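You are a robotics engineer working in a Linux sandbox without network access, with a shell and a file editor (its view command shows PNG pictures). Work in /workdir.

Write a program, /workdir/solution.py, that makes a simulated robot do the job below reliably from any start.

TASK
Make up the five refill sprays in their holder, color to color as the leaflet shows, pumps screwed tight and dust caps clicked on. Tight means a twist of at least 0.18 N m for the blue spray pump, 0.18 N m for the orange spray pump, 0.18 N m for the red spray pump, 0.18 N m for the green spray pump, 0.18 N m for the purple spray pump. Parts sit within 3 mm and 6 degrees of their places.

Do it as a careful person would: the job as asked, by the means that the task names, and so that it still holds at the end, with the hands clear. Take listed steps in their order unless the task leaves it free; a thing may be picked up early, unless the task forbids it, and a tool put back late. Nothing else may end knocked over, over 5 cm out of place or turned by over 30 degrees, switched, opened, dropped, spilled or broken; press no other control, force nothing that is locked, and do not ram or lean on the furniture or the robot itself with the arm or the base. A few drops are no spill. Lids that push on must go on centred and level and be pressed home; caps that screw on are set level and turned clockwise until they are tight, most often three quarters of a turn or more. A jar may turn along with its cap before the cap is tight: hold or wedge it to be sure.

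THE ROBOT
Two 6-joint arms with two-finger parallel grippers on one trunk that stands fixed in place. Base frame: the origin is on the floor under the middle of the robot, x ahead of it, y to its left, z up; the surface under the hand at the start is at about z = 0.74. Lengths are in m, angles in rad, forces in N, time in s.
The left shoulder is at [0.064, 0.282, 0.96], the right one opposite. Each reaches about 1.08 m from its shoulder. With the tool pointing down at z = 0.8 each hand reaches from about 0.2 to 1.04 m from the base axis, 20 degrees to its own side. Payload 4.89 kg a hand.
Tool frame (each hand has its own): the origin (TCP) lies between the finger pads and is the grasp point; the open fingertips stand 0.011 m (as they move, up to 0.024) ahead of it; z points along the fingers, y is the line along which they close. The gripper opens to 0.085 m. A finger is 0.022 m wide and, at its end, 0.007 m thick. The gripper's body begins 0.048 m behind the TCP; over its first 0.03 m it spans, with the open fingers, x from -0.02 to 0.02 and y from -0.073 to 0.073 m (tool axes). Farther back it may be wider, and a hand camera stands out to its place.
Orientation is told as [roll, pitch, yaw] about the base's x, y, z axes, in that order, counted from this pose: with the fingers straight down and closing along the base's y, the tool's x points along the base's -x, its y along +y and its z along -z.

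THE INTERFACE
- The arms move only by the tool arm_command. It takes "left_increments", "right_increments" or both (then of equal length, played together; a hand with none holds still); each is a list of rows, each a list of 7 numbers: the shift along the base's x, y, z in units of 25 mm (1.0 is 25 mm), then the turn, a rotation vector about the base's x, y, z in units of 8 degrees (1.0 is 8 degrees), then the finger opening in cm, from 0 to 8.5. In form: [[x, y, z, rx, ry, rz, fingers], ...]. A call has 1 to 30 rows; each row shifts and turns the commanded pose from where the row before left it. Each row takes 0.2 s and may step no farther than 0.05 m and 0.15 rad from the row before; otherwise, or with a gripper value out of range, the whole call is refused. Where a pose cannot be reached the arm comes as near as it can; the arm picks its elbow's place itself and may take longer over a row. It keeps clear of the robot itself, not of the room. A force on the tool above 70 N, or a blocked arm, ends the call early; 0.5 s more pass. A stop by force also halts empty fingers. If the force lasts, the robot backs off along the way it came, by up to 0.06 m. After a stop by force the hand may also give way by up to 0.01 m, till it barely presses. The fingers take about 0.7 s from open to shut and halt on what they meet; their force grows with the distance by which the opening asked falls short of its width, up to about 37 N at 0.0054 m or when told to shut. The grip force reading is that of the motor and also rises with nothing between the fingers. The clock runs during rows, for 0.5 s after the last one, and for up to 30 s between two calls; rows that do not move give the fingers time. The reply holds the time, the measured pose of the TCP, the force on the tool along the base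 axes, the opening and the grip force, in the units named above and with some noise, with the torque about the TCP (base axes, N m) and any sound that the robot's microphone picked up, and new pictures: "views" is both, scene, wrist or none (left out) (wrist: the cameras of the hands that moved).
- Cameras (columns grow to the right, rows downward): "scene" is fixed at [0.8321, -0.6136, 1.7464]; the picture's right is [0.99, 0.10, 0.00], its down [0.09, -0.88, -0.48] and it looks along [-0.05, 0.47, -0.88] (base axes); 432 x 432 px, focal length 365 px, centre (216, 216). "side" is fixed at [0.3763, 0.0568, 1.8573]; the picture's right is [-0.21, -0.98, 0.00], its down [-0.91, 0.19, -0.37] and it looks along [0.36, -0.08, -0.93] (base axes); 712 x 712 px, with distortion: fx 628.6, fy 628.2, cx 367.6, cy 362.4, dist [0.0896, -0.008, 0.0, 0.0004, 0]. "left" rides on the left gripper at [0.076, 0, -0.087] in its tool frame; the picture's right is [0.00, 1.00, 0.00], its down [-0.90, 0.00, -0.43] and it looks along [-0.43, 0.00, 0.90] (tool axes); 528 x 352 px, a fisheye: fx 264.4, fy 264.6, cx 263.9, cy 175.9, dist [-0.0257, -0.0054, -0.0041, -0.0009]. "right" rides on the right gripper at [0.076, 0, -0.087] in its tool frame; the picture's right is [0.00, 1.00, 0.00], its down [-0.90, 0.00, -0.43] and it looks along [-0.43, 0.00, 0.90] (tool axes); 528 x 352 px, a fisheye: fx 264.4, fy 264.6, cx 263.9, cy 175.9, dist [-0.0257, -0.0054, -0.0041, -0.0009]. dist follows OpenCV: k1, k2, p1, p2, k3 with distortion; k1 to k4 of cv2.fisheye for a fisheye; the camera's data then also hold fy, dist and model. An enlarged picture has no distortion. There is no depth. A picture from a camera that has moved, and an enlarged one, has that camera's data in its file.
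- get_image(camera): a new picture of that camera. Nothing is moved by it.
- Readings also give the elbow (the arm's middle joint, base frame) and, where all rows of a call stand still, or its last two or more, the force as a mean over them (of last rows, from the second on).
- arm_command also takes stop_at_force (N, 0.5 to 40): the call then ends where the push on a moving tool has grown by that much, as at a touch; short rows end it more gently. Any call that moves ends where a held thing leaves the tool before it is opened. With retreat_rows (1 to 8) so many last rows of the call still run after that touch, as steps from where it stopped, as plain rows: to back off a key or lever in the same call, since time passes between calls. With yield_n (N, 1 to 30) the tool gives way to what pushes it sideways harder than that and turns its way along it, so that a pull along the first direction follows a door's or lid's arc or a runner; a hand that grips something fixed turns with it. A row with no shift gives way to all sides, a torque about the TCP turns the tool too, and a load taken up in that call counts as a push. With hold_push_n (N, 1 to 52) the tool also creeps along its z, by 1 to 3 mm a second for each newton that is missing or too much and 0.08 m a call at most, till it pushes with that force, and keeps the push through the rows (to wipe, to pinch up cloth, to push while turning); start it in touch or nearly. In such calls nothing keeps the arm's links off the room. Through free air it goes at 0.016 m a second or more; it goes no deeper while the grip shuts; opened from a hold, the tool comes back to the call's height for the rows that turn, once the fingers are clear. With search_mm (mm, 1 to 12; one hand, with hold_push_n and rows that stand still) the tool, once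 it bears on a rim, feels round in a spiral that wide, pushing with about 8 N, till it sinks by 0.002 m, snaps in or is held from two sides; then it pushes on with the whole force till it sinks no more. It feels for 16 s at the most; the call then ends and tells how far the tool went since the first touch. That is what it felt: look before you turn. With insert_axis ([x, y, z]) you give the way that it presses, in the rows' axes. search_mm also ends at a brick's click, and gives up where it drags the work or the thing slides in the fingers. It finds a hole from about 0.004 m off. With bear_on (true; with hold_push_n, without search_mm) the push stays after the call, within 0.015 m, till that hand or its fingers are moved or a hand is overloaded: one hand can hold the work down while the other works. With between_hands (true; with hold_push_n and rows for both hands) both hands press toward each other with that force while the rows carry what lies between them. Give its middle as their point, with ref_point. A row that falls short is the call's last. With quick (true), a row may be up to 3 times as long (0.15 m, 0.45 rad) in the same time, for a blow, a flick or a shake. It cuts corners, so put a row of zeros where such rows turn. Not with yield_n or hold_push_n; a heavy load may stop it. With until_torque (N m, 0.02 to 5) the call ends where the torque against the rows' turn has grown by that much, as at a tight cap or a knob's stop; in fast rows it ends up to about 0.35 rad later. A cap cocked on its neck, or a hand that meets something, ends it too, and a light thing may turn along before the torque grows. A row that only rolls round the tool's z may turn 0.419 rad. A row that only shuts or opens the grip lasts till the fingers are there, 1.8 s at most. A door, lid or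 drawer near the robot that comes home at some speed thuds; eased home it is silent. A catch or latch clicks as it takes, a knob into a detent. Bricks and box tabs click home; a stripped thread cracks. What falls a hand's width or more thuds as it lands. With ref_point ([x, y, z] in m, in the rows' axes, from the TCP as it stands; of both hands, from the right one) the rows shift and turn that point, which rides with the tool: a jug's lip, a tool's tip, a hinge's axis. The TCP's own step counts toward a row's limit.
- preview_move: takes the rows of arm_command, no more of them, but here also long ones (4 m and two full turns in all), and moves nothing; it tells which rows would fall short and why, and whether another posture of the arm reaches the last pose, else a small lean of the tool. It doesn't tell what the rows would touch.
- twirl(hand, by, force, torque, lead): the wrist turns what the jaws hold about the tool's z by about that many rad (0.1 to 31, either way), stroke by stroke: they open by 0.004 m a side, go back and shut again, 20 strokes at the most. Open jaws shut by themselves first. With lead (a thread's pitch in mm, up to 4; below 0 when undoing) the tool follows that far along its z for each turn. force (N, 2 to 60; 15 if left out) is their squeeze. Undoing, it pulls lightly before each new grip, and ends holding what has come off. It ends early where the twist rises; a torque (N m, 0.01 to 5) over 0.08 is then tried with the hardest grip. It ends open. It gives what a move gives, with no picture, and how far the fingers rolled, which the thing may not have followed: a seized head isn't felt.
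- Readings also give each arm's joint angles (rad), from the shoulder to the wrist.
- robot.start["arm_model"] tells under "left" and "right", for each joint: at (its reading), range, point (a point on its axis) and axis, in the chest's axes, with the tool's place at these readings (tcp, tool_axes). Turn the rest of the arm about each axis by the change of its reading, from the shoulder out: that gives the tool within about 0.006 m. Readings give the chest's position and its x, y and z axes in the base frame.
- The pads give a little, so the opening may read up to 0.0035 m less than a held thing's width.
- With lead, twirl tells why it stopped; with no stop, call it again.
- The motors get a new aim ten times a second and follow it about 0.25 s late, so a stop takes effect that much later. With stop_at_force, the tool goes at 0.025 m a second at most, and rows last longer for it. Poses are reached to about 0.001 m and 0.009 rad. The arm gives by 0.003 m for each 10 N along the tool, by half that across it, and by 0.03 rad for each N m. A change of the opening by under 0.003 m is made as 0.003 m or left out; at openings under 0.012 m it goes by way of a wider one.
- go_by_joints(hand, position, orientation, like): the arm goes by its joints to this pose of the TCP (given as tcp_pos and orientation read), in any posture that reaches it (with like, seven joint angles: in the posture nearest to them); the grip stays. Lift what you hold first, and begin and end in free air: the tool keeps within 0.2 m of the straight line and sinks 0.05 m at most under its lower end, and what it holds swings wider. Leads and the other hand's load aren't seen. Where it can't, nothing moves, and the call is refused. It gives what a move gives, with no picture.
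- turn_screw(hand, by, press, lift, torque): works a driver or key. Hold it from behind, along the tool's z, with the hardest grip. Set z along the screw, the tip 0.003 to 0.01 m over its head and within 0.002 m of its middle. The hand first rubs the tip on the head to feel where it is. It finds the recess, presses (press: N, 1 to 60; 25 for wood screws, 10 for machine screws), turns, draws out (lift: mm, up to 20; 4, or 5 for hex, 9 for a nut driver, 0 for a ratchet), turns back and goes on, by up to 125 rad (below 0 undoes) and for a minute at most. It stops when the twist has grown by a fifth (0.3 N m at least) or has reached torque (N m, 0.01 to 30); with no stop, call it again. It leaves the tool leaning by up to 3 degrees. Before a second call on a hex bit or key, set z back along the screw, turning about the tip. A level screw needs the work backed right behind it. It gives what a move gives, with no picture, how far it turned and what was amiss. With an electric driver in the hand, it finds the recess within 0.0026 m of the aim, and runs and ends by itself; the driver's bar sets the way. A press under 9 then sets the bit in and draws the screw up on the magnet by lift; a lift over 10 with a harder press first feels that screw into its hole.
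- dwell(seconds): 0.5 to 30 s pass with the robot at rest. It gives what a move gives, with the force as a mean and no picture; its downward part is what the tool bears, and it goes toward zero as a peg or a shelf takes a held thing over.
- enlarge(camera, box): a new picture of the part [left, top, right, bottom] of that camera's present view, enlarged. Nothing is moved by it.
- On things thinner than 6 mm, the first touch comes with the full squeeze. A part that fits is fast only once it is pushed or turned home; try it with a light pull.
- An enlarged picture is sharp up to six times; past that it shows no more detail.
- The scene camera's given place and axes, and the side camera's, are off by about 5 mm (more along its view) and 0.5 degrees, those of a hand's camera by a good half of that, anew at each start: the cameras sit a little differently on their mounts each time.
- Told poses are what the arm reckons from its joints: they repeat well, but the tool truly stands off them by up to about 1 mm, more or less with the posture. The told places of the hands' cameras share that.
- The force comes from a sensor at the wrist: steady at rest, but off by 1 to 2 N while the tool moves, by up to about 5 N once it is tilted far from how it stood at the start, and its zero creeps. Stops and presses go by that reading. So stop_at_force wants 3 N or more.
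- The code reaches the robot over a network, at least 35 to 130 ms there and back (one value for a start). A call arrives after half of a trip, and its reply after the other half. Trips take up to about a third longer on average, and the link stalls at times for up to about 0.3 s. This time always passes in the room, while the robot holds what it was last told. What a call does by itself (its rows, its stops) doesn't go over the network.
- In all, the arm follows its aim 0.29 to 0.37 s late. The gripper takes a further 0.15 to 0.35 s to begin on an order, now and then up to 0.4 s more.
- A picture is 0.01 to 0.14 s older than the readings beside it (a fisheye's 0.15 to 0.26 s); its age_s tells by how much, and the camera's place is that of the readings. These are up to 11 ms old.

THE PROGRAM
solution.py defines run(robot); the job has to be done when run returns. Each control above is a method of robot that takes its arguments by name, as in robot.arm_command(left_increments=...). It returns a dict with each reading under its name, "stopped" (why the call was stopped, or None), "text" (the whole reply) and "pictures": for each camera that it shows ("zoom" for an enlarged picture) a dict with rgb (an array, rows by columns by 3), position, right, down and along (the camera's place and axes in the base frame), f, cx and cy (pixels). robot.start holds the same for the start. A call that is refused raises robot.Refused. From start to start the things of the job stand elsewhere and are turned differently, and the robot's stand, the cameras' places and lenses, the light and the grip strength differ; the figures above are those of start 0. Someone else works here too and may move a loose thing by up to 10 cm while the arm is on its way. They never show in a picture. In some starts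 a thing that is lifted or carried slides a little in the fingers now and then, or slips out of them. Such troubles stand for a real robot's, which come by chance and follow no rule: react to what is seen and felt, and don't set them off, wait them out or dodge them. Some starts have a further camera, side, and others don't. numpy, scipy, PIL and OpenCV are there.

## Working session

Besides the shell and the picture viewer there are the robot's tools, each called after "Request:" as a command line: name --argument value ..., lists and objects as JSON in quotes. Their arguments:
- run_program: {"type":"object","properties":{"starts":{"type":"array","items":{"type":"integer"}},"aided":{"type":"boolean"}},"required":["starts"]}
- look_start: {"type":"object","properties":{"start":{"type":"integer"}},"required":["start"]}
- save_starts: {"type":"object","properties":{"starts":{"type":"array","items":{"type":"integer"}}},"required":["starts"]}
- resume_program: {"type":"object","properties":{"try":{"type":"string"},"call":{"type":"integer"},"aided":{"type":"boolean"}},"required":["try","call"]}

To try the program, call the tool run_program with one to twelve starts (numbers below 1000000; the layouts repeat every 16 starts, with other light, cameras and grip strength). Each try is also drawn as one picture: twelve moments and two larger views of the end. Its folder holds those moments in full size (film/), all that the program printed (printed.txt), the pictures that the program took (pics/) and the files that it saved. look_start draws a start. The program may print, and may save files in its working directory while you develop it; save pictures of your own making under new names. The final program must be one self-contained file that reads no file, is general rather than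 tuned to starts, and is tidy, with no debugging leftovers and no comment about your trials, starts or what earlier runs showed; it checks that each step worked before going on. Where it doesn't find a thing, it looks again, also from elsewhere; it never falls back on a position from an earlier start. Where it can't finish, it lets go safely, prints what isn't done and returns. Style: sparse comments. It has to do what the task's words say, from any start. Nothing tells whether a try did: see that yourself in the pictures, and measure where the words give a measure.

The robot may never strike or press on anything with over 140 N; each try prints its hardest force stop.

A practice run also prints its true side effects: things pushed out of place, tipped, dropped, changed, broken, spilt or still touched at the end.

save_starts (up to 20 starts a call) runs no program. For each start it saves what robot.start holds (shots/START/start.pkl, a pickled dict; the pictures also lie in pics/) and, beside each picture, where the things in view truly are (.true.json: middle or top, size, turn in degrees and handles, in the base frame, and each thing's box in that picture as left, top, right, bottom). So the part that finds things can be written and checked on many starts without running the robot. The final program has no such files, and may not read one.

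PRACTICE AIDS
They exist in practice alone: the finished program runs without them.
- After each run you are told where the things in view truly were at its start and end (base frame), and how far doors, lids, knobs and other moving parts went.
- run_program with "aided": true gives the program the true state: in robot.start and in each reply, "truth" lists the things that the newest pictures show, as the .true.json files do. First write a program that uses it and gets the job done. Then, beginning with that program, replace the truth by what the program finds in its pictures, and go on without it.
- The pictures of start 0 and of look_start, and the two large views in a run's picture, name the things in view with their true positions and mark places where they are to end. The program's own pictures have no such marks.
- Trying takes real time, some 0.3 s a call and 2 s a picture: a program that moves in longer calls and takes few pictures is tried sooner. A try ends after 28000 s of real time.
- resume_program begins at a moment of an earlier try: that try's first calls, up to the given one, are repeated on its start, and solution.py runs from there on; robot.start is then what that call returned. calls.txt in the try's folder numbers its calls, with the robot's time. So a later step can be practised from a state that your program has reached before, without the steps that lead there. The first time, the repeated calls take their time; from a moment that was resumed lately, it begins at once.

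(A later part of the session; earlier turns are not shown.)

```bash
cd /workdir && cat runs/014_start1/dbg.txt | cut -c1-220 | head -330
```

```text
[31 56s] calibrated left 0.993 [0.743 0.061 0.782] 4
[40 76s] calibrated right 1.000 [0.742 0.06  0.779] 4
[40 76s] room [[ 0.302 -0.612]
 [ 1.122  0.678]] [0.742 0.06  0.779] [(array([0.7411, 0.3907, 0.7407]), np.float64(0.8992964052974063)), (array([ 0.7403, -0.269 ,  0.7399]), np.float64(0.761733441053864))]
[40 76s]    LOST red pump
[40 76s] ===== blue bottle 0
[44 95s]    part blue bottle [0.842 0.145 0.791] axis [-0.  0.  1.] 0.894
[44 95s]    LOST red pump
[44 95s] grip blue bottle left aside False slant 0.102 width 0.042 1
[47 100s] follow blue bottle [-0.279  0.027  0.057] 0.810 0.929
[49 103s] follow blue bottle [0.047 0.048 0.157] 0.834 1.676
[53 110s] inhand blue bottle loose [ 0.46  0.8  -0.26] -0.6deg final [ 0.46  0.8  -0.26] -0.6deg slid 1.21 0.875
[53 110s] holder [0.7 0.8 2.1] [0.    0.    0.003] 0.992
[55 112s] inhand blue bottle loose [-0.16  0.23  0.24] -0.1deg final [-0.05  0.22  0.12] -0.1deg slid 0.36 0.876
[57 118s]   reply l [0.7515, 0.1955, 0.8324] F [0.4, 0.1, 1.5] w 0.042 {'stopped': "stopped in row 18 (left hand): the force on the tool changed by as much as was asked; the commanded pose now lies on the row's line, as 
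[57 118s] down blue bottle short by [-0.04  -0.315  0.437]
[60 122s] check blue bottle [-1.138 -0.025 -0.374] 0.064 0.847 0.913
[60 122s] ===== orange bottle 0
[64 128s]    part orange bottle [0.699 0.553 0.79 ] axis [ 0. -0.  1.] 0.894
[64 128s]    LOST red pump
[64 128s] grip orange bottle left aside False slant 0.010 width 0.042 1
[67 136s] follow orange bottle [ 0.062 -0.085  0.073] 0.843 0.866
[69 139s] follow orange bottle [ 0.047 -0.023  0.12 ] 0.891 1.540
[73 150s] inhand orange bottle loose [-0.3  -0.04 -0.44] -0.6deg final [-0.33 -0.02 -0.22] -0.3deg slid 0.70 0.859
[73 150s] holder [-0.098  0.035  0.422] [-0.    -0.    -0.001] 0.990
[75 152s] inhand orange bottle loose [ 0.22 -0.13 -0.75] -0.4deg final [ 0.01 -0.12 -0.22] -0.1deg slid 0.34 0.881
[80 162s]   reply l [0.7508, 0.1278, 0.832] F [0.3, 0.2, 0.8] w 0.042 {'stopped': "stopped in row 18 (left hand): the force on the tool changed by as much as was asked; the commanded pose now lies on the row's line, as f
[80 162s] down orange bottle short by [-0.123 -0.22  -0.068]
[83 167s] check orange bottle [ 0.279 -0.32  -0.499] 0.192 0.899 0.877
[83 167s] ===== red bottle 0
[88 177s]    part red bottle [ 0.642 -0.328  0.792] axis [0.01 0.01 1.  ] 0.874
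[88 177s]    LOST red pump
[88 177s] grip red bottle right aside False slant 0.362 width 0.042 1
[91 181s] follow red bottle [ 0.233 -0.23   0.066] 0.852 0.933
[93 185s] follow red bottle [-0.021  0.142  0.124] 0.871 1.671
[97 194s] inhand red bottle loose [-0.08  0.1  -0.27] -0.5deg final [-0.17  0.1  -0.09] -0.3deg slid 0.51 0.859
[97 194s] holder [-0.415 -1.006 -1.064] [-0.    -0.    -0.003] 0.912
[99 196s] inhand red bottle loose [ 0.28  0.09 -0.49] -0.1deg final [ 0.11  0.08 -0.16] 0.0deg slid 0.22 0.818
[104 207s]   reply r [0.75, 0.0595, 0.829] F [0.1, 0.2, 1.5] w 0.042 {'stopped': "stopped in row 18 (right hand): the force on the tool changed by as much as was asked; the commanded pose now lies on the row's line, as f
[104 207s] down red bottle short by [-0.62  -0.125 -1.399]
[107 211s] check red bottle [-0.502 -0.71  -1.135] 0.092 0.893 0.886
[107 211s] ===== green bottle 0
[112 223s]    part green bottle [0.979 0.429 0.79 ] axis [-0.01 -0.    1.  ] 0.821
[112 223s]    LOST red pump
[112 223s] grip green bottle left aside False slant 14.676 width 0.042 1
[115 230s] follow green bottle [-0.039 -0.363  0.219] 0.892 0.863
[117 234s] follow green bottle [-0.267 -0.212  0.343] 0.878 1.542
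[121 245s] inhand green bottle loose [ 0.84  0.03 -0.16] 0.1deg final [ 0.32 -0.01  0.09] -0.2deg slid 0.66 0.817
[121 245s] holder [0.015 0.82  1.095] [-0.     0.     0.004] 0.988
[123 247s] inhand green bottle loose [ 0.5  -0.01 -0.06] 0.4deg final [ 0.41 -0.02  0.04] 0.3deg slid 0.58 0.849
[128 258s]   reply l [0.7512, -0.0052, 0.8307] F [0.8, 0.1, 1.0] w 0.042 {'stopped': "stopped in row 18 (left hand): the force on the tool changed by as much as was asked; the commanded pose now lies on the row's line, a
[128 258s] down green bottle short by [ 0.602 -0.386 -0.411]
[131 262s] check green bottle [-0.034  0.273  0.019] 0.252 0.841 0.885
[131 262s] ===== purple bottle 0
[136 276s]    part purple bottle [ 0.959 -0.212  0.788] axis [0. 0. 1.] 0.818
[136 276s]    LOST red pump
[136 276s] grip purple bottle right aside True slant 15.024 width 0.024 1
[139 280s] follow purple bottle [-0.221 -0.233  0.134] 0.740 0.891
[141 284s] follow purple bottle [ 0.016 -0.129  0.32 ] 0.752 1.593
[144 288s] inhand purple bottle loose [-0.51 -0.23 -0.67] -0.7deg final [-0.39 -0.21 -0.17] 0.0deg slid 0.98 0.786
[147 302s]   reply r [0.4807, 0.0051, 0.8537] F [-0.2, 0.5, 1.5] w 0.022 {'stopped': "stopped in row 13 (right hand): the force on the tool changed by as much as was asked; the commanded pose now lies on the row's line, 
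[149 306s] ===== purple bottle 0
[153 311s]    part purple bottle [0.477 0.001 0.788] axis [0. 0. 1.] 0.854
[153 311s]    LOST red pump
[153 311s] grip purple bottle right aside False slant 0.149 width 0.042 1
[156 318s] follow purple bottle [0.041 0.007 0.173] 0.853 0.929
[158 322s] follow purple bottle [-0.071 -0.011  0.251] 0.865 1.676
[162 331s] inhand purple bottle loose [ 0.01 -0.03 -0.48] -0.5deg final [-0.1  -0.03 -0.23] -0.3deg slid 0.46 0.817
[162 331s] holder [ 0.369 -0.419 -0.845] [ 0.    -0.    -0.001] 1.000
[164 333s] inhand purple bottle loose [0.03 0.08 0.07] -0.2deg final [0.04 0.09 0.06] -0.1deg slid 0.30 0.822
[169 344s] down purple bottle short by [ 0.633 -0.241 -1.249]
[173 350s] check purple bottle [ 0.062  0.85  -1.396] 0.031 0.832 0.900
[177 355s] check purple bottle [-0.2  0.8 -1.6] 0.472 0.826 0.894
[177 355s] ===== blue pod 0
[182 365s]    part blue pod [0.694 0.391 0.764] axis [ 0.01 -0.01  1.  ] 0.889
[182 365s]    LOST red pump
[182 365s] grip blue pod left aside False slant 0.548 width 0.023 1
[185 370s] follow blue pod [ 0.373 -0.208  0.087] 0.933 0.881
[187 373s] follow blue pod [ 0.229 -0.004 -0.061] 0.908 1.741
[191 381s] inhand blue pod loose [-0.49  0.3  -0.28] -0.7deg final [-0.29  0.32 -0.19] -0.0deg slid 0.73 0.676
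[191 381s] holder [-0.068  0.535  0.775] [0.    0.    0.002] 0.898
[191 381s] bottle [0.189 0.021 0.007] [0.    0.    0.002] 0.730
[193 382s] inhand blue pod loose [-0.52  0.28  0.95] -0.4deg final [0.12 0.31 0.16] -0.1deg slid 0.47 0.794
[193 382s] bottle [-0.213 -0.157 -0.032] [-0.    -0.     0.001] 0.737
[198 393s]   reply l [0.75, 0.1956, 0.8743] F [0.8, 0.3, 0.9] w 0.022 {'stopped': "stopped in row 17 (left hand): the force on the tool changed by as much as was asked; the commanded pose now lies on the row's line, as f
[198 393s] down blue pod short by [ 0.16 -0.39 -0.08]
[201 397s] check blue pod [ 0.075 -0.339 -0.266] 0.225 0.840 0.972
[201 397s] ===== orange pod 0
[205 403s]    part orange pod [0.56 0.55 0.76] axis [0.01 0.   1.  ] 0.901
[205 403s]    LOST red pump
[205 403s] grip orange pod left aside False slant 0.352 width 0.023 1
[208 408s] follow orange pod [-0.005  0.138  0.063] 0.912 0.993
[210 412s] follow orange pod [0.057 0.064 0.138] 0.920 1.986
[214 422s] inhand orange pod loose [-0.22  0.58  0.9 ] -0.4deg final [0.27 0.58 0.26] -0.1deg slid 0.86 0.871
[214 422s] holder [-0.084 -0.255  0.081] [-0.  0. -0.] 0.902
[214 422s] bottle [0.013 0.25  0.012] [-0.001  0.    -0.001] 0.806
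[216 424s] inhand orange pod loose [-0.01  0.18  0.47] -0.6deg final [0.25 0.2  0.22] -0.1deg slid 0.54 0.862
[216 424s] bottle [-0.115  0.299 -0.01 ] [-0.    -0.     0.001] 0.847
[221 435s]   reply l [0.7512, 0.1276, 0.8745] F [0.5, -0.1, 0.9] w 0.023 {'stopped': "stopped in row 17 (left hand): the force on the tool changed by as much as was asked; the commanded pose now lies on the row's line, a
[221 435s] down orange pod short by [ 0.141 -0.124 -0.255]
[224 439s] check orange pod [ 0.003  0.057 -0.119] 0.076 0.882 0.977
[224 439s] ===== red pod 0
[228 444s]    part red pod [0.823 0.371 0.764] axis [ 0.01 -0.01  1.  ] 0.782
[228 444s] grip red pod left aside False slant 0.777 width 0.023 1
[231 449s] follow red pod [ 0.161  0.033 -0.023] 0.865 0.995
[233 453s] follow red pod [ 0.053 -0.134  0.104] 0.862 1.971
[237 462s] inhand red pod loose [ 0.03  0.38 -0.17] -0.7deg final [-0.11  0.36 -0.01] -0.1deg slid 0.46 0.524
[237 462s] holder [-0.203  0.29   0.001] [-0.  0.  0.] 0.888
[237 462s] bottle [0.298 0.078 0.018] [-0.001  0.001 -0.003] 0.782
[239 464s] inhand red pod loose [-0.7   0.25  1.05] -0.7deg final [0.08 0.32 0.13] -0.0deg slid 0.43 0.802
[239 464s] bottle [ 0.062 -0.132  0.018] [-0.     0.     0.006] 0.789
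[244 474s]   reply l [0.7502, 0.0588, 0.8749] F [0.4, 0.1, 1.0] w 0.023 {'stopped': "stopped in row 17 (left hand): the force on the tool changed by as much as was asked; the commanded pose now lies on the row's line, as
[244 474s] down red pod short by [ 0.072 -0.61   0.977]
[247 478s] check red pod [ 0.011 -0.218 -0.123] 0.228 0.790 0.975
[247 478s] ===== green pod 0
[252 489s]    part green pod [ 0.698 -0.282  0.762] axis [-0.01  0.02  1.  ] 0.871
[252 489s] grip green pod right aside False slant 0.165 width 0.023 1
[255 494s] follow green pod [-0.006  0.142 -0.004] 0.863 0.994
[257 498s] follow green pod [-0.05   0.125  0.314] 0.839 1.986
[261 507s] inhand green pod loose [-0.53  0.07  1.21] 0.6deg final [0.06 0.07 0.2 ] 0.0deg slid 0.27 0.892
[261 507s] holder [-0.6 -0.7 -2.1] [ 0.    -0.    -0.003] 0.932
[261 507s] bottle [-0.034 -0.446 -0.009] [-0.     0.     0.001] 0.703
[263 509s] inhand green pod loose [-1.2  -0.31  0.91] 0.3deg final [-0.35 -0.35 -0.18] 0.1deg slid 0.68 0.877
[263 509s] bottle [ 0.378 -0.328  0.04 ] [-0.    -0.    -0.005] 0.800
[268 519s]   reply r [0.7501, -0.0085, 0.8721] F [0.1, -0.8, 1.4] w 0.023 {'stopped': "stopped in row 17 (right hand): the force on the tool changed by as much as was asked; the commanded pose now lies on the row's line,
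[268 519s] down green pod short by [ 0.474  0.202 -0.069]
[271 523s] check green pod [ 0.15   0.087 -0.07 ] 0.277 0.832 0.977
[271 523s] ===== purple pod 0
[275 528s]    part purple pod [ 0.694 -0.22   0.762] axis [0.02 0.01 1.  ] 0.867
[275 528s] grip purple pod right aside False slant 0.967 width 0.023 1
[278 534s] follow purple pod [-0.066  0.161  0.04 ] 0.921 0.856
[280 537s] follow purple pod [0.048 0.115 0.296] 0.898 1.737
[284 544s] inhand purple pod loose [-1.16 -0.26  1.56] -0.2deg final [-0.05 -0.27  0.1 ] 0.0deg slid 0.39 0.889
[284 544s] holder [ 0.5   -0.324 -0.2  ] [-0.  0.  0.] 0.888
[284 544s] bottle [0.587 0.14  0.073] [-0.001  0.    -0.001] 0.752
[286 546s] inhand purple pod loose [-0.46  0.21  0.38] 1.2deg final [-0.31  0.21 -0.13] 0.2deg slid 0.56 0.833
[286 546s] bottle [0.007 0.312 0.027] [-0.     0.    -0.011] 0.754
[291 556s]   reply r [0.7511, -0.0745, 0.8721] F [-0.6, -0.3, 1.2] w 0.023 {'stopped': "stopped in row 17 (right hand): the force on the tool changed by as much as was asked; the commanded pose now lies on the row's line
[291 556s] down purple pod short by [0.2 0.6 2. ]
[294 560s] check purple pod [0.441 0.628 0.45 ] 0.661 0.760 0.970
[294 560s] ===== blue pump 0
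[299 570s]    part blue pump [0.56  0.175 0.757] axis [-0.29  0.96 -0.03] 0.858
[299 570s] grip blue pump left aside False slant 46.929 width 0.031 1
[302 577s] follow blue pump [-0.649  0.588  0.219] 0.912 0.994
[304 580s] follow blue pump [ 0.013  0.039 -0.034] 0.868 1.987
[308 589s] inhand blue pump loose [1.31 0.   2.36] 0.3deg final [1.31 0.   2.36] 0.3deg slid 3.22 0.847
[308 589s] holder [0.418 1.112 0.021] [0.    0.    0.003] 0.892
[308 589s] bottle [0.391 0.28  0.003] [ 0.     0.    -0.005] 1.000
[310 591s] inhand blue pump loose [ 0.05  0.28 -0.63] -0.0deg final [-0.14  0.38 -0.26] 0.0deg slid 0.90 0.878
[310 591s] bottle [ 0.443 -0.387  0.002] [0.    0.    0.002] 1.000
[315 602s]   reply l [0.7466, 0.1825, 0.8726] F [1.1, -0.5, 0.7] w 0.031 {'stopped': "stopped in row 24 (left hand): the force on the tool changed by as much as was asked; the commanded pose now lies on the row's line, a
[315 602s] down blue pump short by [ 0.4 -0.5  2.4]
[318 606s] check blue pump [-0.705 -0.028  0.847] 0.391 0.827 0.964
[318 606s] ===== blue pump 0
[321 614s] follow blue pump [-0.024 -0.166  0.25 ] 0.892 0.993
[327 655s]   reply l [0.7502, 0.196, 0.8677] F [0.7, 0.5, 0.3] w 0.046 {'fingers rolled': 6.301, 'strokes': 4}
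[328 688s]   reply l [0.7501, 0.1954, 0.8652] F [0.5, 0.0, -0.1] w 0.046 {'fingers rolled': 6.301, 'strokes': 4}
[329 720s]   reply l [0.7505, 0.196, 0.8636] F [0.7, 0.0, 0.2] w 0.046 {'fingers rolled': 6.301, 'strokes': 4}
[330 734s]   reply l [0.7503, 0.1961, 0.8637] F [1.1, 0.1, -0.1] w 0.046 {'stopped': 'the twist at the wrist rose to the torque asked for', 'fingers rolled': 0.227, 'strokes': 2}
[332 737s] check blue pump [0.043 0.009 1.403] 0.213 0.877 0.963
[332 737s] ===== orange pump 0
[336 743s]    part orange pump [0.645 0.103 0.757] axis [ 0.06 -1.   -0.01] 0.892
[336 743s] grip orange pump left aside True slant 90.746 width 0.004 1
[339 753s] follow orange pump [-0.074 -0.105 -0.119] 0.886 0.770
[341 756s] follow orange pump [0.028 0.075 0.268] 0.859 1.365
[344 761s] inhand orange pump loose [0. 0. 0.] 0.0deg final [0.04 0.05 0.02] 0.0deg slid 0.00 0.961
[346 769s]   reply l [0.4878, 0.0005, 0.7763] F [0.4, 0.7, 0.6] w 0.004 {'stopped': "stopped in row 15 (left hand): the force on the tool changed by as much as was asked; the commanded pose now lies on the row's line, as
[348 773s] ===== orange pump 0
[352 778s]    part orange pump [0.477 0.003 0.757] axis [-1.    0.   -0.02] 0.894
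[352 778s] grip orange pump left aside False slant 45.886 width 0.031 1
[352 778s] PRINT the left arm has no clear route
[352 778s] ===== orange pump 1
[356 783s]    part orange pump [0.477 0.003 0.757] axis [-1.    0.   -0.02] 0.889
[356 783s] grip orange pump left aside False slant 46.391 width 0.031 1
[356 783s] PRINT the left arm has no clear route
[356 783s] ===== red pump 0
[360 793s]    part red pump [0.775 0.368 0.762] axis [ 0.87  0.49 -0.02] 0.885
[360 793s] grip red pump left aside True slant 83.532 width 0.014 3
[363 802s] follow red pump [-0.218  0.024 -0.223] 0.863 0.929
[365 805s] follow red pump [-0.065  0.118 -0.27 ] 0.832 1.617
[368 811s] PRINT the fingers did not close on the red pump as they should
[368 811s] ===== red pump 1
[372 818s]    part red pump [0.775 0.368 0.761] axis [0.87 0.49 0.  ] 0.915
[372 818s] grip red pump left aside True slant 82.463 width 0.014 3
[375 824s] follow red pump [-0.357  0.097 -0.194] 0.877 0.918
[377 828s] follow red pump [-0.005 -0.039 -0.207] 0.893 1.578
[380 834s] PRINT the fingers did not close on the red pump as they should
[380 834s] ===== green pump 0
[385 850s]    part green pump [ 0.778 -0.254  0.759] axis [-0.22 -0.98 -0.01] 0.858
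[385 850s] grip green pump right aside True slant 84.244 width 0.026 3
[389 870s] follow green pump [ 0.135 -0.04   0.009] 0.523 0.177
[391 873s] follow green pump [ 0.135 -0.04   0.009] 0.523 0.177
[395 883s] inhand green pump loose [ 1.63 -0.   -0.33] 0.4deg final [ 1.63 -0.   -0.33] 0.4deg slid 1.43 0.163
[397 894s]   reply r [0.4341, -0.1675, 0.7829] F [1.7, -0.1, 0.6] w 0.024 {'stopped': "stopped in row 15 (right hand): the force on the tool changed by as much as was asked; the commanded pose now lies on the row's line,
[399 898s] ===== green pump 0
[403 902s]    part green pump [ 0.454 -0.14   0.755] axis [-0.98 -0.22 -0.02] 0.874
[403 902s] grip green pump right aside False slant 61.124 width 0.031 1
[406 909s] follow green pump [-0.629 -0.282  0.058] 0.890 0.993
[408 912s] follow green pump [ 0.067 -0.08  -0.182] 0.857 1.984
[412 923s] inhand green pump loose [-0.53 -0.03 -1.06] 0.1deg final [-0.53 -0.03 -1.06] 0.1deg slid 1.54 0.787
[412 923s] holder [-0.18  -0.665 -0.034] [ 0.    -0.    -0.002] 0.992
[412 923s] bottle [-0.504  0.308 -0.009] [-0.     0.     0.004] 0.849
[414 925s] inhand green pump loose [-0.09  0.04  0.14] -0.0deg final [ 0.   -0.04  0.05] 0.0deg slid 0.20 0.804
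[414 925s] bottle [-0.234 -0.    -0.016] [-0.001 -0.     0.004] 0.898
[419 938s]   reply r [0.7355, -0.0078, 0.8661] F [2.8, 1.2, -0.3] w 0.031 {'stopped': "stopped in row 26 (right hand): the force on the tool changed by as much as was asked; the commanded pose now lies on the row's line,
[419 938s] down green pump short by [-0.317  0.205  0.492]
[422 942s] check green pump [-0.872 -0.551 -0.816] 0.253 0.790 0.955
[422 942s] ===== green pump 0
[425 950s] follow green pump [-0.17   0.142  0.277] 0.928 0.991
[431 981s]   reply r [0.7493, -0.0076, 0.8664] F [1.0, 0.6, -0.3] w 0.046 {'fingers rolled': 6.301, 'strokes': 3}
[432 1011s]   reply r [0.7498, -0.0071, 0.8647] F [0.6, 0.1, 0.2] w 0.046 {'fingers rolled': 6.301, 'strokes': 3}
[433 1041s]   reply r [0.749, -0.008, 0.8624] F [0.8, 0.1, 0.1] w 0.046 {'fingers rolled': 6.301, 'strokes': 3}
[434 1065s]   reply r [0.7492, -0.0082, 0.8629] F [0.8, 0.0, 0.0] w 0.046 {'stopped': 'the twist at the wrist rose to the torque asked for', 'fingers rolled': 0.227, 'strokes': 2}
[436 1067s] check green pump [-0.384 -0.037  0.002] 0.170 0.815 0.980
[436 1067s] ===== purple pump 0
[440 1073s]    part purple pump [ 0.76  -0.32   0.804] axis [-0.  0.  1.] 0.847
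[440 1073s] grip purple pump right aside False slant 0.121 width 0.031 1
[443 1078s] follow purple pump [-0.03   0.099  0.124] 0.865 0.994
[445 1082s] follow purple pump [0.073 0.049 0.116] 0.870 1.988
[449 1090s] inhand purple pump loose [-0.22  0.04  0.2 ] 0.2deg final [-0.1   0.02  0.01] 0.0deg slid 0.17 0.750
[449 1090s] holder [-0.327 -0.296  0.084] [-0.     0.    -0.001] 0.935
[449 1090s] bottle [ 0.084 -0.226  0.016] [0.   0.   0.01] 0.780
[451 1092s] inhand purple pump loose [ 0.06 -0.1   0.31] 0.2deg final [ 0.12 -0.15  0.14] 0.1deg slid 0.42 0.788
[451 1092s] bottle [0.137 0.102 0.025] [-0.    -0.    -0.005] 0.681
[456 1104s]   reply r [0.7506, -0.0754, 0.8742] F [1.5, 0.0, 0.4] w 0.031 {'stopped': "stopped in row 25 (right hand): the force on the tool changed by as much as was asked; the commanded pose now lies on the row's line,
[456 1104s] down purple pump short by [-0.148 -0.26   1.207]
[459 1108s] check purple pump [-0.461  0.081  0.555] 0.307 0.844 0.978
[459 1108s] ===== purple pump 0
[462 1113s] follow purple pump [-0.228  0.048  0.201] 0.911 0.990
[468 1144s]   reply r [0.7492, -0.0764, 0.8668] F [0.9, -0.1, -0.3] w 0.045 {'fingers rolled': 6.301, 'strokes': 3}
[469 1174s]   reply r [0.7492, -0.0755, 0.8648] F [1.1, 0.3, -0.2] w 0.045 {'fingers rolled': 6.301, 'strokes': 3}
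[470 1205s]   reply r [0.7499, -0.0751, 0.8624] F [1.6, 0.9, 0.0] w 0.045 {'fingers rolled': 6.301, 'strokes': 3}
[471 1228s]   reply r [0.75, -0.0752, 0.8627] F [0.9, -0.3, 0.3] w 0.046 {'stopped': 'the twist at the wrist rose to the torque asked for', 'fingers rolled': 0.227, 'strokes': 2}
[473 1231s] check purple pump [-0.845 -0.683  0.401] 0.321 0.794 0.970
[473 1231s] ===== orange pump 2
[478 1242s]    part orange pump [0.477 0.002 0.756] axis [-1. -0. -0.] 0.912
[478 1242s] grip orange pump left aside False slant 45.249 width 0.031 1
[481 1248s] follow orange pump [-0.209 -0.193  0.821] 0.911 0.994
[483 1252s] follow orange pump [0.059 0.009 0.18 ] 0.915 1.987
[487 1261s] inhand orange pump loose [2.29 0.4  0.67] 0.3deg final [2.29 0.4  0.67] 0.3deg slid 3.07 0.914
[487 1261s] holder [1.116 1.497 0.243] [0.    0.    0.008] 0.976
[487 1261s] bottle [ 0.24  -0.873  0.005] [ 0.  0. -0.] 0.952
[489 1262s] inhand orange pump loose [-0.07 -0.01  0.01] -0.0deg final [-0.04 -0.03 -0.  ] -0.0deg slid 0.11 0.932
[489 1262s] bottle [-0.167  0.005 -0.003] [ 0.    -0.    -0.005] 1.000
[494 1274s]   reply l [0.7535, 0.1165, 0.8715] F [1.4, -0.6, 1.7] w 0.030 {'stopped': "stopped in row 24 (left hand): the force on the tool changed by as much as was asked; the commanded pose now lies on the row's line, 
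[494 1274s] down orange pump short by [-0.4  0.4  2.7]
[497 1278s] check orange pump [0.187 0.089 1.333] 0.350 0.841 0.969
[497 1278s] ===== orange pump 2
[500 1283s] follow orange pump [-0.299  0.328  0.307] 0.925 0.991
[506 1324s]   reply l [0.7494, 0.1292, 0.8688] F [0.7, 0.1, 0.7] w 0.045 {'fingers rolled': 6.301, 'strokes': 4}
[507 1356s]   reply l [0.749, 0.1278, 0.8665] F [0.9, 0.1, 0.0] w 0.045 {'fingers rolled': 6.301, 'strokes': 4}
[508 1388s]   reply l [0.7488, 0.1272, 0.8649] F [1.4, 0.0, 0.4] w 0.045 {'fingers rolled': 6.301, 'strokes': 4}
[509 1403s]   reply l [0.7487, 0.1277, 0.8645] F [1.4, 0.3, 0.4] w 0.045 {'stopped': 'the twist at the wrist rose to the torque asked for', 'fingers rolled': 0.14, 'strokes': 2}
[511 1406s] check orange pump [-0.64  -0.137  1.306] 0.254 0.884 0.964
[511 1406s] ===== red pump 2
[515 1413s]    part red pump [0.774 0.368 0.76 ] axis [0.87 0.49 0.  ] 0.867
[515 1413s] grip red pump left aside True slant 82.451 width 0.014 3
[519 1424s] follow red pump [0.805 0.08  0.018] 0.869 0.912
[521 1428s] follow red pump [-0.043 -0.171 -0.165] 0.817 1.627
[524 1434s] PRINT the fingers did not close on the red pump as they should
[524 1434s] ===== red pump 3
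[528 1440s]    part red pump [0.775 0.367 0.761] axis [ 0.86  0.51 -0.  ] 0.916
[528 1440s] grip red pump left aside True slant 82.559 width 0.014 3
[531 1447s] follow red pump [-0.449  0.343 -0.204] 0.916 0.912
[533 1450s] follow red pump [-0.173 -0.115 -0.198] 0.869 1.542
[536 1457s] PRINT the fingers did not close on the red pump as they should
[536 1457s] ===== red pump 4
[540 1463s]    part red pump [0.774 0.368 0.761] axis [ 0.86  0.51 -0.  ] 0.926
[540 1463s] grip red pump left aside True slant 75.013 width 0.014 3
[543 1470s] follow red pump [-0.429 -0.27   0.114] 0.895 0.996
[545 1474s] follow red pump [-0.026  0.062  0.231] 0.872 1.940
[548 1480s] PRINT the fingers did not close on the red pump as they should
[548 1480s] ===== red pump 5
[552 1486s]    part red pump [0.775 0.367 0.761] axis [0.86 0.51 0.  ] 0.899
[552 1486s] grip red pump left aside True slant 82.481 width 0.014 3
[555 1493s] follow red pump [-0.139  0.242 -0.162] 0.917 0.912
[557 1496s] follow red pump [ 0.027 -0.017 -0.283] 0.912 1.558
[560 1502s] PRINT the fingers did not close on the red pump as they should
[560 1502s] ===== red pump 6
[564 1508s]    part red pump [0.775 0.367 0.761] axis [ 0.86  0.51 -0.  ] 0.909
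[564 1508s] grip red pump left aside True slant 75.001 width 0.014 3
[567 1516s] follow red pump [-0.315 -0.238  0.099] 0.894 0.996
[569 1520s] follow red pump [-0.058  0.013 -0.038] 0.870 1.948
[572 1526s] PRINT the fingers did not close on the red pump as they should
[572 1526s] ===== blue cap 0
[576 1532s]    part blue cap [0.632 0.445 0.759] axis [ 0.01 -0.01  1.  ] 0.881
[576 1532s] grip blue cap left aside False slant 0.392 width 0.027 1
[579 1537s] follow blue cap [0.183 0.003 0.103] 0.850 0.995
[581 1541s] follow blue cap [-0.047  0.056  0.339] 0.853 1.989
[585 1549s] inhand blue cap loose [-0.12  0.31 -0.33] 0.8deg final [-0.18  0.22 -0.16] 0.0deg slid 0.61 0.747
[585 1549s] holder [-0.608 -0.576  1.288] [ 0.     0.    -0.004] 0.879
[585 1549s] bottle [-0.08   0.156  0.018] [-0.001  0.     0.016] 0.841
[587 1551s] inhand blue cap loose [ 0.46  0.35 -0.22] 0.6deg final [0.23 0.29 0.04] 0.1deg slid 0.47 0.923
[587 1551s] bottle [ 0.111 -0.082  0.024] [0.    0.    0.005] 0.933
[592 1560s]   reply l [0.7507, 0.1953, 0.8965] F [0.9, 0.0, 1.9] w 0.027 {'stopped': "stopped in row 14 (left hand): the force on the tool changed by as much as was asked; the commanded pose now lies on the row's line, a
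[592 1560s] down blue cap short by [ 0.248 -0.873  1.459]
[593 1564s]   reply l [0.751, 0.1954, 0.8953] F [0.8, 0.1, 1.7] w 0.027 {'stopped': "stopped in row 13 (left hand): the force on the tool changed by as much as was asked; the commanded pose now lies on the row's line, as
[596 1568s] check blue cap [ 0.269 -0.327  0.679] 0.301 0.926 0.934
[596 1568s] ===== orange cap 0
[600 1573s]    part orange cap [0.531 0.13  0.755] axis [0.   0.01 1.  ] 0.874
[600 1573s] grip orange cap left aside False slant 0.136 width 0.027 1
[603 1578s] follow orange cap [0.1   0.009 0.195] 0.910 0.995
[605 1582s] follow orange cap [-0.     0.179  0.16 ] 0.909 1.991
[609 1591s] inhand orange cap loose [-0.27  0.38  0.38] 0.5deg final [-0.02  0.35  0.03] 0.1deg slid 0.43 0.880
[609 1591s] holder [-0.207 -0.151  0.55 ] [-0.  0. -0.] 0.878
[609 1591s] bottle [-0.563  0.294 -0.006] [-0.     0.     0.004] 0.844
[611 1593s] inhand orange cap loose [-0.4   0.45 -2.06] 0.4deg final [-0.4   0.45 -2.06] 0.4deg slid 1.97 0.944
[611 1593s] bottle [ 0.004  0.298 -0.001] [-0.     0.     0.008] 0.812
[616 1602s]   reply l [0.7491, 0.1282, 0.8958] F [1.2, 0.1, 2.0] w 0.026 {'stopped': "stopped in row 14 (left hand): the force on the tool changed by as much as was asked; the commanded pose now lies on the row's line, a
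[616 1602s] down orange cap short by [0.  0.2 1.7]
[617 1605s]   reply l [0.7493, 0.1279, 0.8947] F [0.7, 0.2, 2.3] w 0.026 {'stopped': "stopped in row 13 (left hand): the force on the tool changed by as much as was asked; the commanded pose now lies on the row's line, a
[620 1610s] check orange cap [0.391 0.161 0.819] 0.201 0.919 0.964
[620 1610s] ===== green cap 0
[625 1620s]    part green cap [ 0.567 -0.095  0.754] axis [0.01 0.01 1.  ] 0.872
[625 1620s] grip green cap right aside False slant 0.764 width 0.027 1
[628 1624s] follow green cap [ 0.063 -0.403 -0.004] 0.863 0.994
[630 1628s] follow green cap [0.08  0.373 0.182] 0.851 1.988
[634 1635s] inhand green cap loose [-0.33 -0.16  0.48] 0.4deg final [-0.09 -0.15  0.11] 0.1deg slid 0.19 1.000
[634 1635s] holder [-0.4 -0.7 -2. ] [ 0.    -0.    -0.003] 0.919
[634 1635s] bottle [-0.037  0.09  -0.009] [0.    0.    0.027] 0.826
[636 1637s] inhand green cap loose [ 0.41  0.06 -0.23] 0.4deg final [0.19 0.05 0.01] 0.2deg slid 0.29 0.981
[636 1637s] bottle [-0.028 -0.087 -0.002] [-0.    -0.    -0.001] 0.915
[639 1644s]   reply r [0.7497, -0.0087, 0.8959] F [1.6, -0.4, 1.5] w 0.026 {'stopped': "stopped in row 15 (right hand): the force on the tool changed by as much as was asked; the commanded pose now lies on the row's line
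[639 1644s] down green cap short by [ 0.206 -0.234  0.973]
[640 1647s]   reply r [0.7499, -0.008, 0.8946] F [1.6, -0.5, 1.8] w 0.026 {'stopped': "stopped in row 13 (right hand): the force on the tool changed by as much as was asked; the commanded pose now lies on the row's line,
[643 1651s] check green cap [-0.061  0.443  0.202] 0.320 0.925 0.943
[643 1651s] ===== purple cap 0
[648 1664s]    part purple cap [0.917 0.374 0.756] axis [0. 0. 1.] 0.886
[648 1664s] grip purple cap left aside False slant 0.214 width 0.027 1
[651 1671s] follow purple cap [-0.281  0.164 -0.148] 0.879 0.996
```

View /workdir/runs/014_start1/film.png

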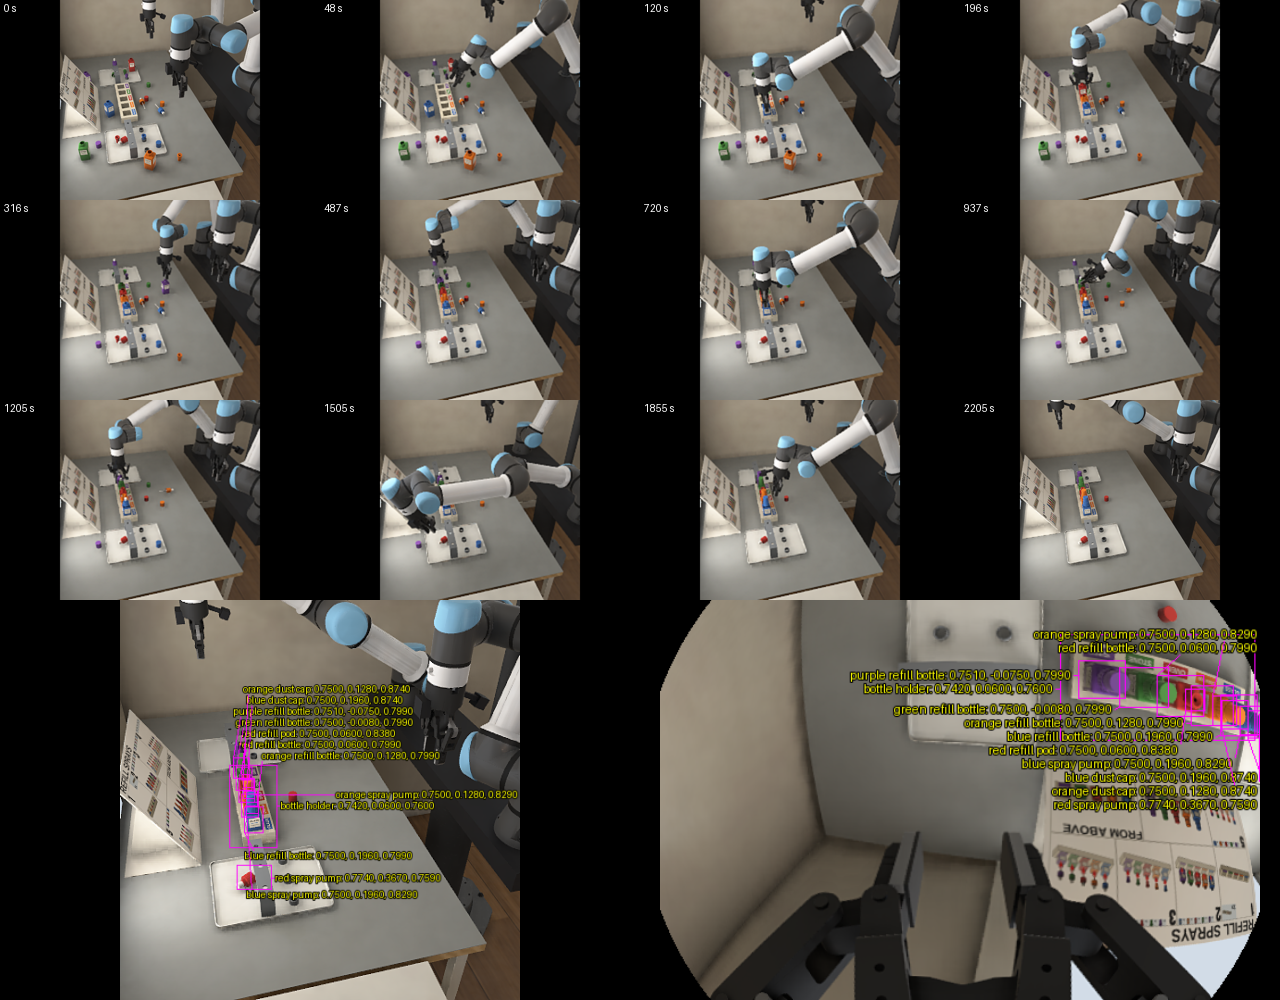

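```bash
cd /workdir && tail -n +331 runs/014_start1/dbg.txt | grep -v LOST | cut -c1-200 | head -40; echo; grep -n "^36[5-8] " runs/014_start1/moves.txt | cut -c1-200; tail -5 runs/014_start1/moves.txt | cut -c1-200; echo ---- 2; grep -B12 -A3 -E "PRINT the (holder|purple pump does|right arm did)" runs/014_start2/dbg.txt | grep -v LOST| cut -c1-200
```

```text
[653 1675s] follow purple cap [0.042 0.109 0.102] 0.878 1.990
[657 1686s] inhand purple cap loose [ 0.19  0.3  -0.07] -0.1deg final [0.08 0.31 0.05] -0.0deg slid 0.36 0.744
[657 1686s] holder [0.265 0.542 1.472] [-0.    -0.     0.003] 0.919
[657 1686s] bottle [-0.357 -0.465 -0.006] [ 0.    -0.    -0.015] 0.525
[659 1687s] inhand purple cap loose [0.36 0.3  0.01] -0.1deg final [0.19 0.31 0.14] -0.0deg slid 0.48 0.795
[659 1687s] bottle [ 0.001  0.134 -0.001] [ 0.    -0.     0.002] 0.704
[664 1696s]   reply l [0.7515, -0.0758, 0.9032] F [0.8, 0.2, 0.1] w 0.027 {'stopped': "stopped in row 10 (left hand): the force on the tool changed by as much as was asked; the commanded pose now lies
[664 1696s] down purple cap short by [ 0.1 -0.3  7.9]
[665 1714s]   reply l [0.7509, -0.0757, 0.8987] F [0.5, -0.7, 5.9] w 0.027 {'the left tool went since the first touch': [-0.0001, 0.0001, 0.0]}
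[666 1715s]   reply l [0.7508, -0.0751, 0.8979] F [1.3, -0.7, -0.5] w 0.027 {'stopped': "stopped in row 3 (left hand): the force on the tool changed by as much as was asked; the commanded pose now lie
[666 1715s] searched purple cap short by [-0.6  0.4  2.6]
[667 1718s]   reply l [0.7512, -0.0757, 0.8979] F [1.2, -0.6, 1.1] w 0.027 {'stopped': "stopped in row 13 (left hand): the force on the tool changed by as much as was asked; the commanded pose now lie
[670 1723s] check purple cap [-0.068  0.314  1.429] 0.536 0.870 0.962
[670 1723s] ===== purple cap 0
[674 1734s]   reply l [0.7518, -0.075, 0.913] F [0.4, 0.1, 2.0] w 0.000 {'stopped': "stopped in row 23 (left hand): the force on the tool changed by as much as was asked; the commanded pose now lies o
[674 1734s] pressed purple cap [ 0.035 -0.07   1.142]
[677 1738s] check purple cap [-0.2  0.2  2.2] 0.494 0.919 0.962
[681 1745s] check purple cap [-0.4  0.3  2.6] 0.604 0.728 0.983
[681 1745s] PRINT the purple cap does not sit as it should
[681 1745s] ===== purple cap 1
[744 1886s] PRINT the purple cap was not found
[744 1886s] ===== purple cap 2
[809 2034s] PRINT the purple cap was not found
[809 2034s] ===== purple cap 3
[874 2174s] PRINT the purple cap was not found
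[874 2174s] ===== purple cap 4
[891 2205s] PRINT the right arm did not arrive: it fell short
[891 2205s] ===== purple cap 5
[891 2205s] PRINT the right arm has no clear route
[891 2205s] ===== purple cap 6
[891 2205s] PRINT the right arm has no clear route
[891 2205s] PRINT the right arm has no clear route
[891 2205s] PRINT Not done: red pump, red cap, purple cap

251:366 807.2 l [0.8173, 0.3924, 0.7815] [0.007, 0.129, 0.515] F [0.8, 0.2, 1.2] M [-0.02, 0.05, -0.02] w 0.0189 q6 0.358 {'call': 'arm_command'} {}
252:367 808.8 l [0.8173, 0.3924, 0.7815] [0.007, 0.129, 0.515] F [0.4, 0.5, 0.8] M [-0.04, 0.01, -0.01] w 0.0283 q6 0.358 {'call': 'arm_command'} {}
253:368 811.3 l [0.8239, 0.3951, 0.8348] [0.0, 0.135, 0.513] F [0.7, 0.3, -0.6] M [-0.06, 0.08, -0.03] w 0.0283 q6 0.353 {'call': 'arm_command'} {}
885 2197.0 l [0.3799, 0.4503, 1.1196] [0.0, -0.002, 0.0] F [1.0, -0.9, 0.2] M [0.16, 0.09, -0.01] w 0.0451 q6 -0.525 {'call': 'arm_command'} {}
886 2199.3 r [0.5464, -0.2797, 1.1484] [-0.297, -0.005, -0.002] F [1.3, -0.2, 0.1] M [0.03, 0.21, 0.0] w 0.0357 q6 0.164 {'call': 'arm_command'} {}
887 2200.9 r [0.5468, -0.2788, 1.1484] [-0.303, 0.007, -0.002] F [1.9, 0.3, -0.1] M [-0.07, 0.3, -0.02] w 0.0357 q6 0.168 {'call': 'arm_command'} {}
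889 2203.7 r [0.8271, -0.2799, 1.1491] [-0.305, 0.0, 0.005] F [1.4, -0.3, 0.0] M [0.03, 0.23, 0.01] w 0.0357 q6 0.099 {'call': 'arm_command'} {}
891 2205.2 r [0.8257, -0.206, 1.1475] [-0.195, -0.007, 0.007] F [1.7, -0.3, 0.4] M [0.06, 0.27, 0.02] w 0.0357 q6 0.159 {'call': 'arm_command'} {}
---- 2
[325 650s]   reply l [0.8142, 0.1353, 0.8677] F [-1.2, 0.8, -0.8] w 0.047 {'fingers rolled': 6.301, 'strokes': 4}
[326 682s]   reply l [0.8151, 0.1358, 0.8651] F [-0.5, 0.8, -0.3] w 0.047 {'fingers rolled': 6.301, 'strokes': 4}
[327 714s]   reply l [0.8144, 0.1367, 0.8628] F [-0.7, 0.2, -0.4] w 0.047 {'fingers rolled': 6.301, 'strokes': 4}
[328 728s]   reply l [0.8143, 0.1371, 0.8628] F [-0.2, 0.8, -0.4] w 0.046 {'stopped': 'the twist at the wrist rose to the torque asked for', 'fingers rolled': 0.14, 'strokes': 2}
[330 730s] check blue pump [ 0.159 -0.301  0.743] 0.047 0.874 0.972
[330 730s] ===== orange pump 0
[334 737s]    part orange pump [0.686 0.046 0.757] axis [ 0.36 -0.93  0.  ] 0.907
[334 737s] grip orange pump left aside False slant 59.831 width 0.031 1
[337 743s] follow orange pump [-0.377 -0.026  0.203] 0.974 0.996
[339 746s] follow orange pump [ 0.121 -0.191  0.059] 0.923 1.992
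[343 755s] inhand orange pump loose [-1.34 -0.02  2.4 ] 0.6deg final [-1.34 -0.02  2.4 ] 0.6deg slid 1.35 0.853
[343 755s] holder [0. 0. 0.] [0. 0. 0.] 0.000
[343 755s] PRINT the holder is not where it was
[344 755s] inhand orange pump loose [-0.49 -0.09  0.51] -0.4deg final [-0.17 -0.05  0.03] -0.0deg slid 0.66 0.898
[349 771s] ===== orange pump 1
[353 776s]    part orange pump [0.554 0.003 0.756] axis [-1. -0. -0.] 0.898
--
[533 1459s] down purple pump short by [ 0.8 -0.3 10.5]
[534 1477s]   reply l [0.7921, -0.137, 0.8687] F [-2.1, 2.0, 6.5] w 0.030 {'the left tool went since the first touch': [0.0, -0.0011, -0.0008]}
[535 1478s] searched purple pump short by [ 0.2 -1.7 -0.9]
[539 1484s] check purple pump [-0.587 -0.869  0.145] 0.023 0.821 0.972
[539 1484s] ===== purple pump 0
[543 1496s] follow purple pump [-1.19  -0.918 -0.29 ] 0.904 0.990
[549 1527s]   reply r [0.8045, -0.136, 0.8683] F [0.2, 0.0, -0.1] w 0.046 {'fingers rolled': 6.283, 'strokes': 3}
[550 1557s]   reply r [0.8043, -0.137, 0.8659] F [0.1, 0.2, 0.2] w 0.046 {'fingers rolled': 6.283, 'strokes': 3}
[551 1588s]   reply r [0.8037, -0.137, 0.863] F [0.0, -0.1, 0.2] w 0.046 {'fingers rolled': 6.283, 'strokes': 3}
[552 1612s]   reply r [0.8036, -0.137, 0.863] F [0.1, -0.2, 0.2] w 0.046 {'stopped': 'the twist at the wrist rose to the torque asked for', 'fingers rolled': 0.244, 'strokes': 2}
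[554 1615s] check purple pump [-0.405 -0.431 -0.561] 0.337 0.392 0.917
[558 1621s] check purple pump [-1.4 -1.2 -2. ] 0.189 0.720 0.975
[558 1621s] PRINT the purple pump does not sit as it should
[558 1621s] ===== purple pump 1
[621 1754s] PRINT the purple pump was not found
[621 1754s] ===== purple pump 2
[684 1888s] PRINT the purple pump was not found
[684 1888s] ===== purple pump 3
[746 2015s] PRINT the purple pump was not found
[746 2015s] ===== purple pump 4
[763 2043s] PRINT the right arm did not arrive: it fell short
[763 2043s] ===== purple pump 5
[763 2043s] PRINT the right arm has no clear route
[763 2043s] ===== purple pump 6
```

```bash
cd /workdir && grep -v LOST runs/014_start3/dbg.txt | cut -c1-200 | sed -n 5,24p; tail -4 runs/014_start3/moves.txt | cut -c1-200; echo; grep -v LOST runs/014_start4/dbg.txt | cut -c1-220 | tail -14;  tail -7 runs/014_start4/moves.txt | cut -c1-200; ls -la runs/014_start1 | head -20
```

```text
[40 80s] ===== blue bottle 0
[44 96s]    part blue bottle [0.873 0.304 0.793] axis [-0.    0.01  1.  ] 0.867
[44 96s] grip blue bottle left aside False slant 0.201 width 0.042 1
[47 100s] follow blue bottle [0.185 0.133 0.201] 0.799 0.870
[49 104s] follow blue bottle [0.006 0.039 0.069] 0.828 1.487
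[53 113s] inhand blue bottle loose [ 0.33  0.54 -1.18] -0.4deg final [ 0.33  0.54 -1.18] -0.4deg slid 1.27 0.869
[53 113s] holder [-0.1 -0.4  1.8] [ 0.     0.    -0.003] 0.983
[55 115s] inhand blue bottle loose [-0.03  0.12 -0.05] -0.5deg final [0.14 0.1  0.11] -0.1deg slid 0.43 0.890
[60 125s]   reply l [0.7966, 0.0887, 0.83] F [0.2, 0.1, 0.7] w 0.042 {'stopped': "stopped in row 18 (left hand): the force on the tool changed by as much as was asked; the commanded pose now lies on t
[60 125s] down blue bottle short by [ 0.601 -0.655 -0.055]
[63 129s] check blue bottle [-0.18  -0.617 -0.085] 0.231 0.807 0.866
[63 129s] ===== orange bottle 0
[65 133s]    part orange bottle [0.886 0.146 0.79 ] axis [0. 0. 1.] 0.900
[65 133s] grip orange bottle left aside False slant 0.294 width 0.042 1
[65 133s] PRINT the left arm has no clear route
[65 133s] ===== orange bottle 1
[65 133s]    part orange bottle [0.886 0.146 0.79 ] axis [0. 0. 1.] 0.900
[65 133s] grip orange bottle left aside False slant 0.294 width 0.042 1
[65 133s] PRINT the left arm has no clear route
[65 133s] ===== red bottle 0
60 125.3 l [0.7966, 0.0887, 0.83] [0.005, 0.009, 0.008] F [0.2, 0.1, 0.7] M [0.01, -0.02, 0.03] w 0.042 q6 0.265 {'stop_at_force': 5, 'call': 'arm_command'} {'stopped': "stopped in row 18 (left hand):
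61 127.0 l [0.7966, 0.0887, 0.83] [0.003, 0.009, 0.008] F [0.1, 0.2, 0.3] M [-0.02, 0.01, 0.02] w 0.0512 q6 0.265 {'call': 'arm_command'} {}
62 129.4 l [0.7966, 0.0895, 0.8848] [0.003, 0.009, 0.008] F [0.5, 0.2, -0.4] M [-0.01, 0.07, -0.01] w 0.0512 q6 0.265 {'call': 'arm_command'} {}
64 132.7 l [0.9111, 0.189, 0.9007] [0.0, 0.259, 1.047] F [0.0, 0.3, 0.3] M [-0.03, -0.03, 0.03] w 0.0512 q6 1.082 {'call': 'arm_command'} {}

[108 212s]   reply r [0.751, -0.0904, 0.8294] F [0.8, 0.4, 1.4] w 0.042 {'stopped': "stopped in row 16 (right hand): the force on the tool changed by as much as was asked; the commanded pose now lies on the row's line, a
[108 212s] down red bottle short by [0.002 0.103 0.256]
[111 215s] check red bottle [-0.726 -0.234 -0.48 ] 0.036 0.877 0.891
[111 215s] ===== green bottle 0
[115 221s]    part green bottle [0.512 0.051 0.787] axis [-0.   -0.01  1.  ] 0.818
[120 231s]    part green bottle [0.512 0.052 0.789] axis [-0.   -0.01  1.  ] 0.823
[120 231s] grip green bottle left aside False slant 0.458 width 0.042 1
[123 236s] follow green bottle [-0.309 -0.529 -0.023] 0.861 0.870
[125 240s] follow green bottle [ 0.126 -0.163  0.072] 0.882 1.411
[127 244s]   reply l [0.5111, 0.052, 0.9003] F [0.7, -0.7, 0.2] w 0.028 {'stopped': 'stopped in row 7 (left hand): the held thing left the tool; the commanded pose is now the measured one', 'stopped in row 7 (left hand)'
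[127 244s] PRINT the left arm did not arrive: stopped in row 7 (left hand): the held thing left the tool; the commanded pose is now the measured one
[128 244s] PRINT the green bottle has slipped out of the fingers
[128 244s] PRINT the green bottle has slipped out of the fingers
[128 244s] PRINT Not done: green bottle, purple bottle, blue pod, orange pod, red pod, green pod, purple pod, blue pump, orange pump, red pump, green pump, purple pump, blue cap, orange cap, red cap, green cap, purple ca
117 228.8 l [0.5629, 0.0508, 0.898] [0.0, 0.253, 0.002] F [-0.4, -0.3, 1.3] M [0.02, -0.06, -0.04] w 0.0512 q6 0.37 {'call': 'arm_command'} {}
119 231.4 l [0.5965, -0.0012, 0.8619] [0.658, 0.457, 0.328] F [-0.8, -1.2, 2.5] M [-0.07, -0.18, -0.2] w 0.0512 q6 0.747 {'call': 'arm_command'} {}
121 235.0 l [0.5114, 0.0516, 0.8746] [0.012, 0.003, -0.857] F [0.2, -0.8, -0.3] M [0.11, 0.03, 0.01] w 0.0512 q6 -0.4 {'call': 'arm_command'} {}
122 236.5 l [0.5113, 0.0516, 0.8746] [0.012, 0.003, -0.857] F [0.3, -1.0, -0.3] M [0.14, 0.05, 0.01] w 0.0564 q6 -0.4 {'call': 'arm_command'} {}
124 240.1 l [0.5114, 0.0514, 0.8196] [0.003, 0.002, -0.857] F [0.2, -0.4, 0.6] M [0.05, 0.05, 0.02] w 0.0564 q6 -0.403 {'stop_at_force': 5, 'call': 'arm_command'} {}
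126 242.4 l [0.5114, 0.0514, 0.8198] [0.003, 0.002, -0.857] F [0.2, -0.4, 0.7] M [0.06, 0.05, 0.02] w 0.042 q6 -0.403 {'call': 'arm_command'} {}
127 244.2 l [0.5111, 0.052, 0.9003] [0.01, -0.002, -0.857] F [0.7, -0.7, 0.2] M [0.09, 0.12, 0.0] w 0.0284 q6 -0.401 {'call': 'arm_command'} {'stopped': 'stopped in row 7 (left hand): the held thing l
total 16048
drwxr-xr-x  4 agent agent     4096 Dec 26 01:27 .
drwxr-xr-x 32 agent agent     4096 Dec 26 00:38 ..
-rw-r--r--  1 agent agent    20439 Jan  1  1970 calls.txt
-rw-r--r--  1 agent agent    32318 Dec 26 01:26 dbg.txt
drwxr-xr-x  2 agent agent     4096 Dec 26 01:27 film
-rw-r--r--  1 agent agent  1186755 Jan  1  1970 film.png
-rw-r--r--  1 agent agent   100340 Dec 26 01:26 moves.txt
drwxr-xr-x  2 agent agent    20480 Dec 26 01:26 pics
-rw-r--r--  1 agent agent      774 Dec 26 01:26 printed.txt
-rw-r--r--  1 agent agent    93120 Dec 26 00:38 solution.py
-rw-r--r--  1 agent agent     6418 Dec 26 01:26 states.pkl
-rw-r--r--  1 agent agent 14937593 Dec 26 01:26 views.pkl
```

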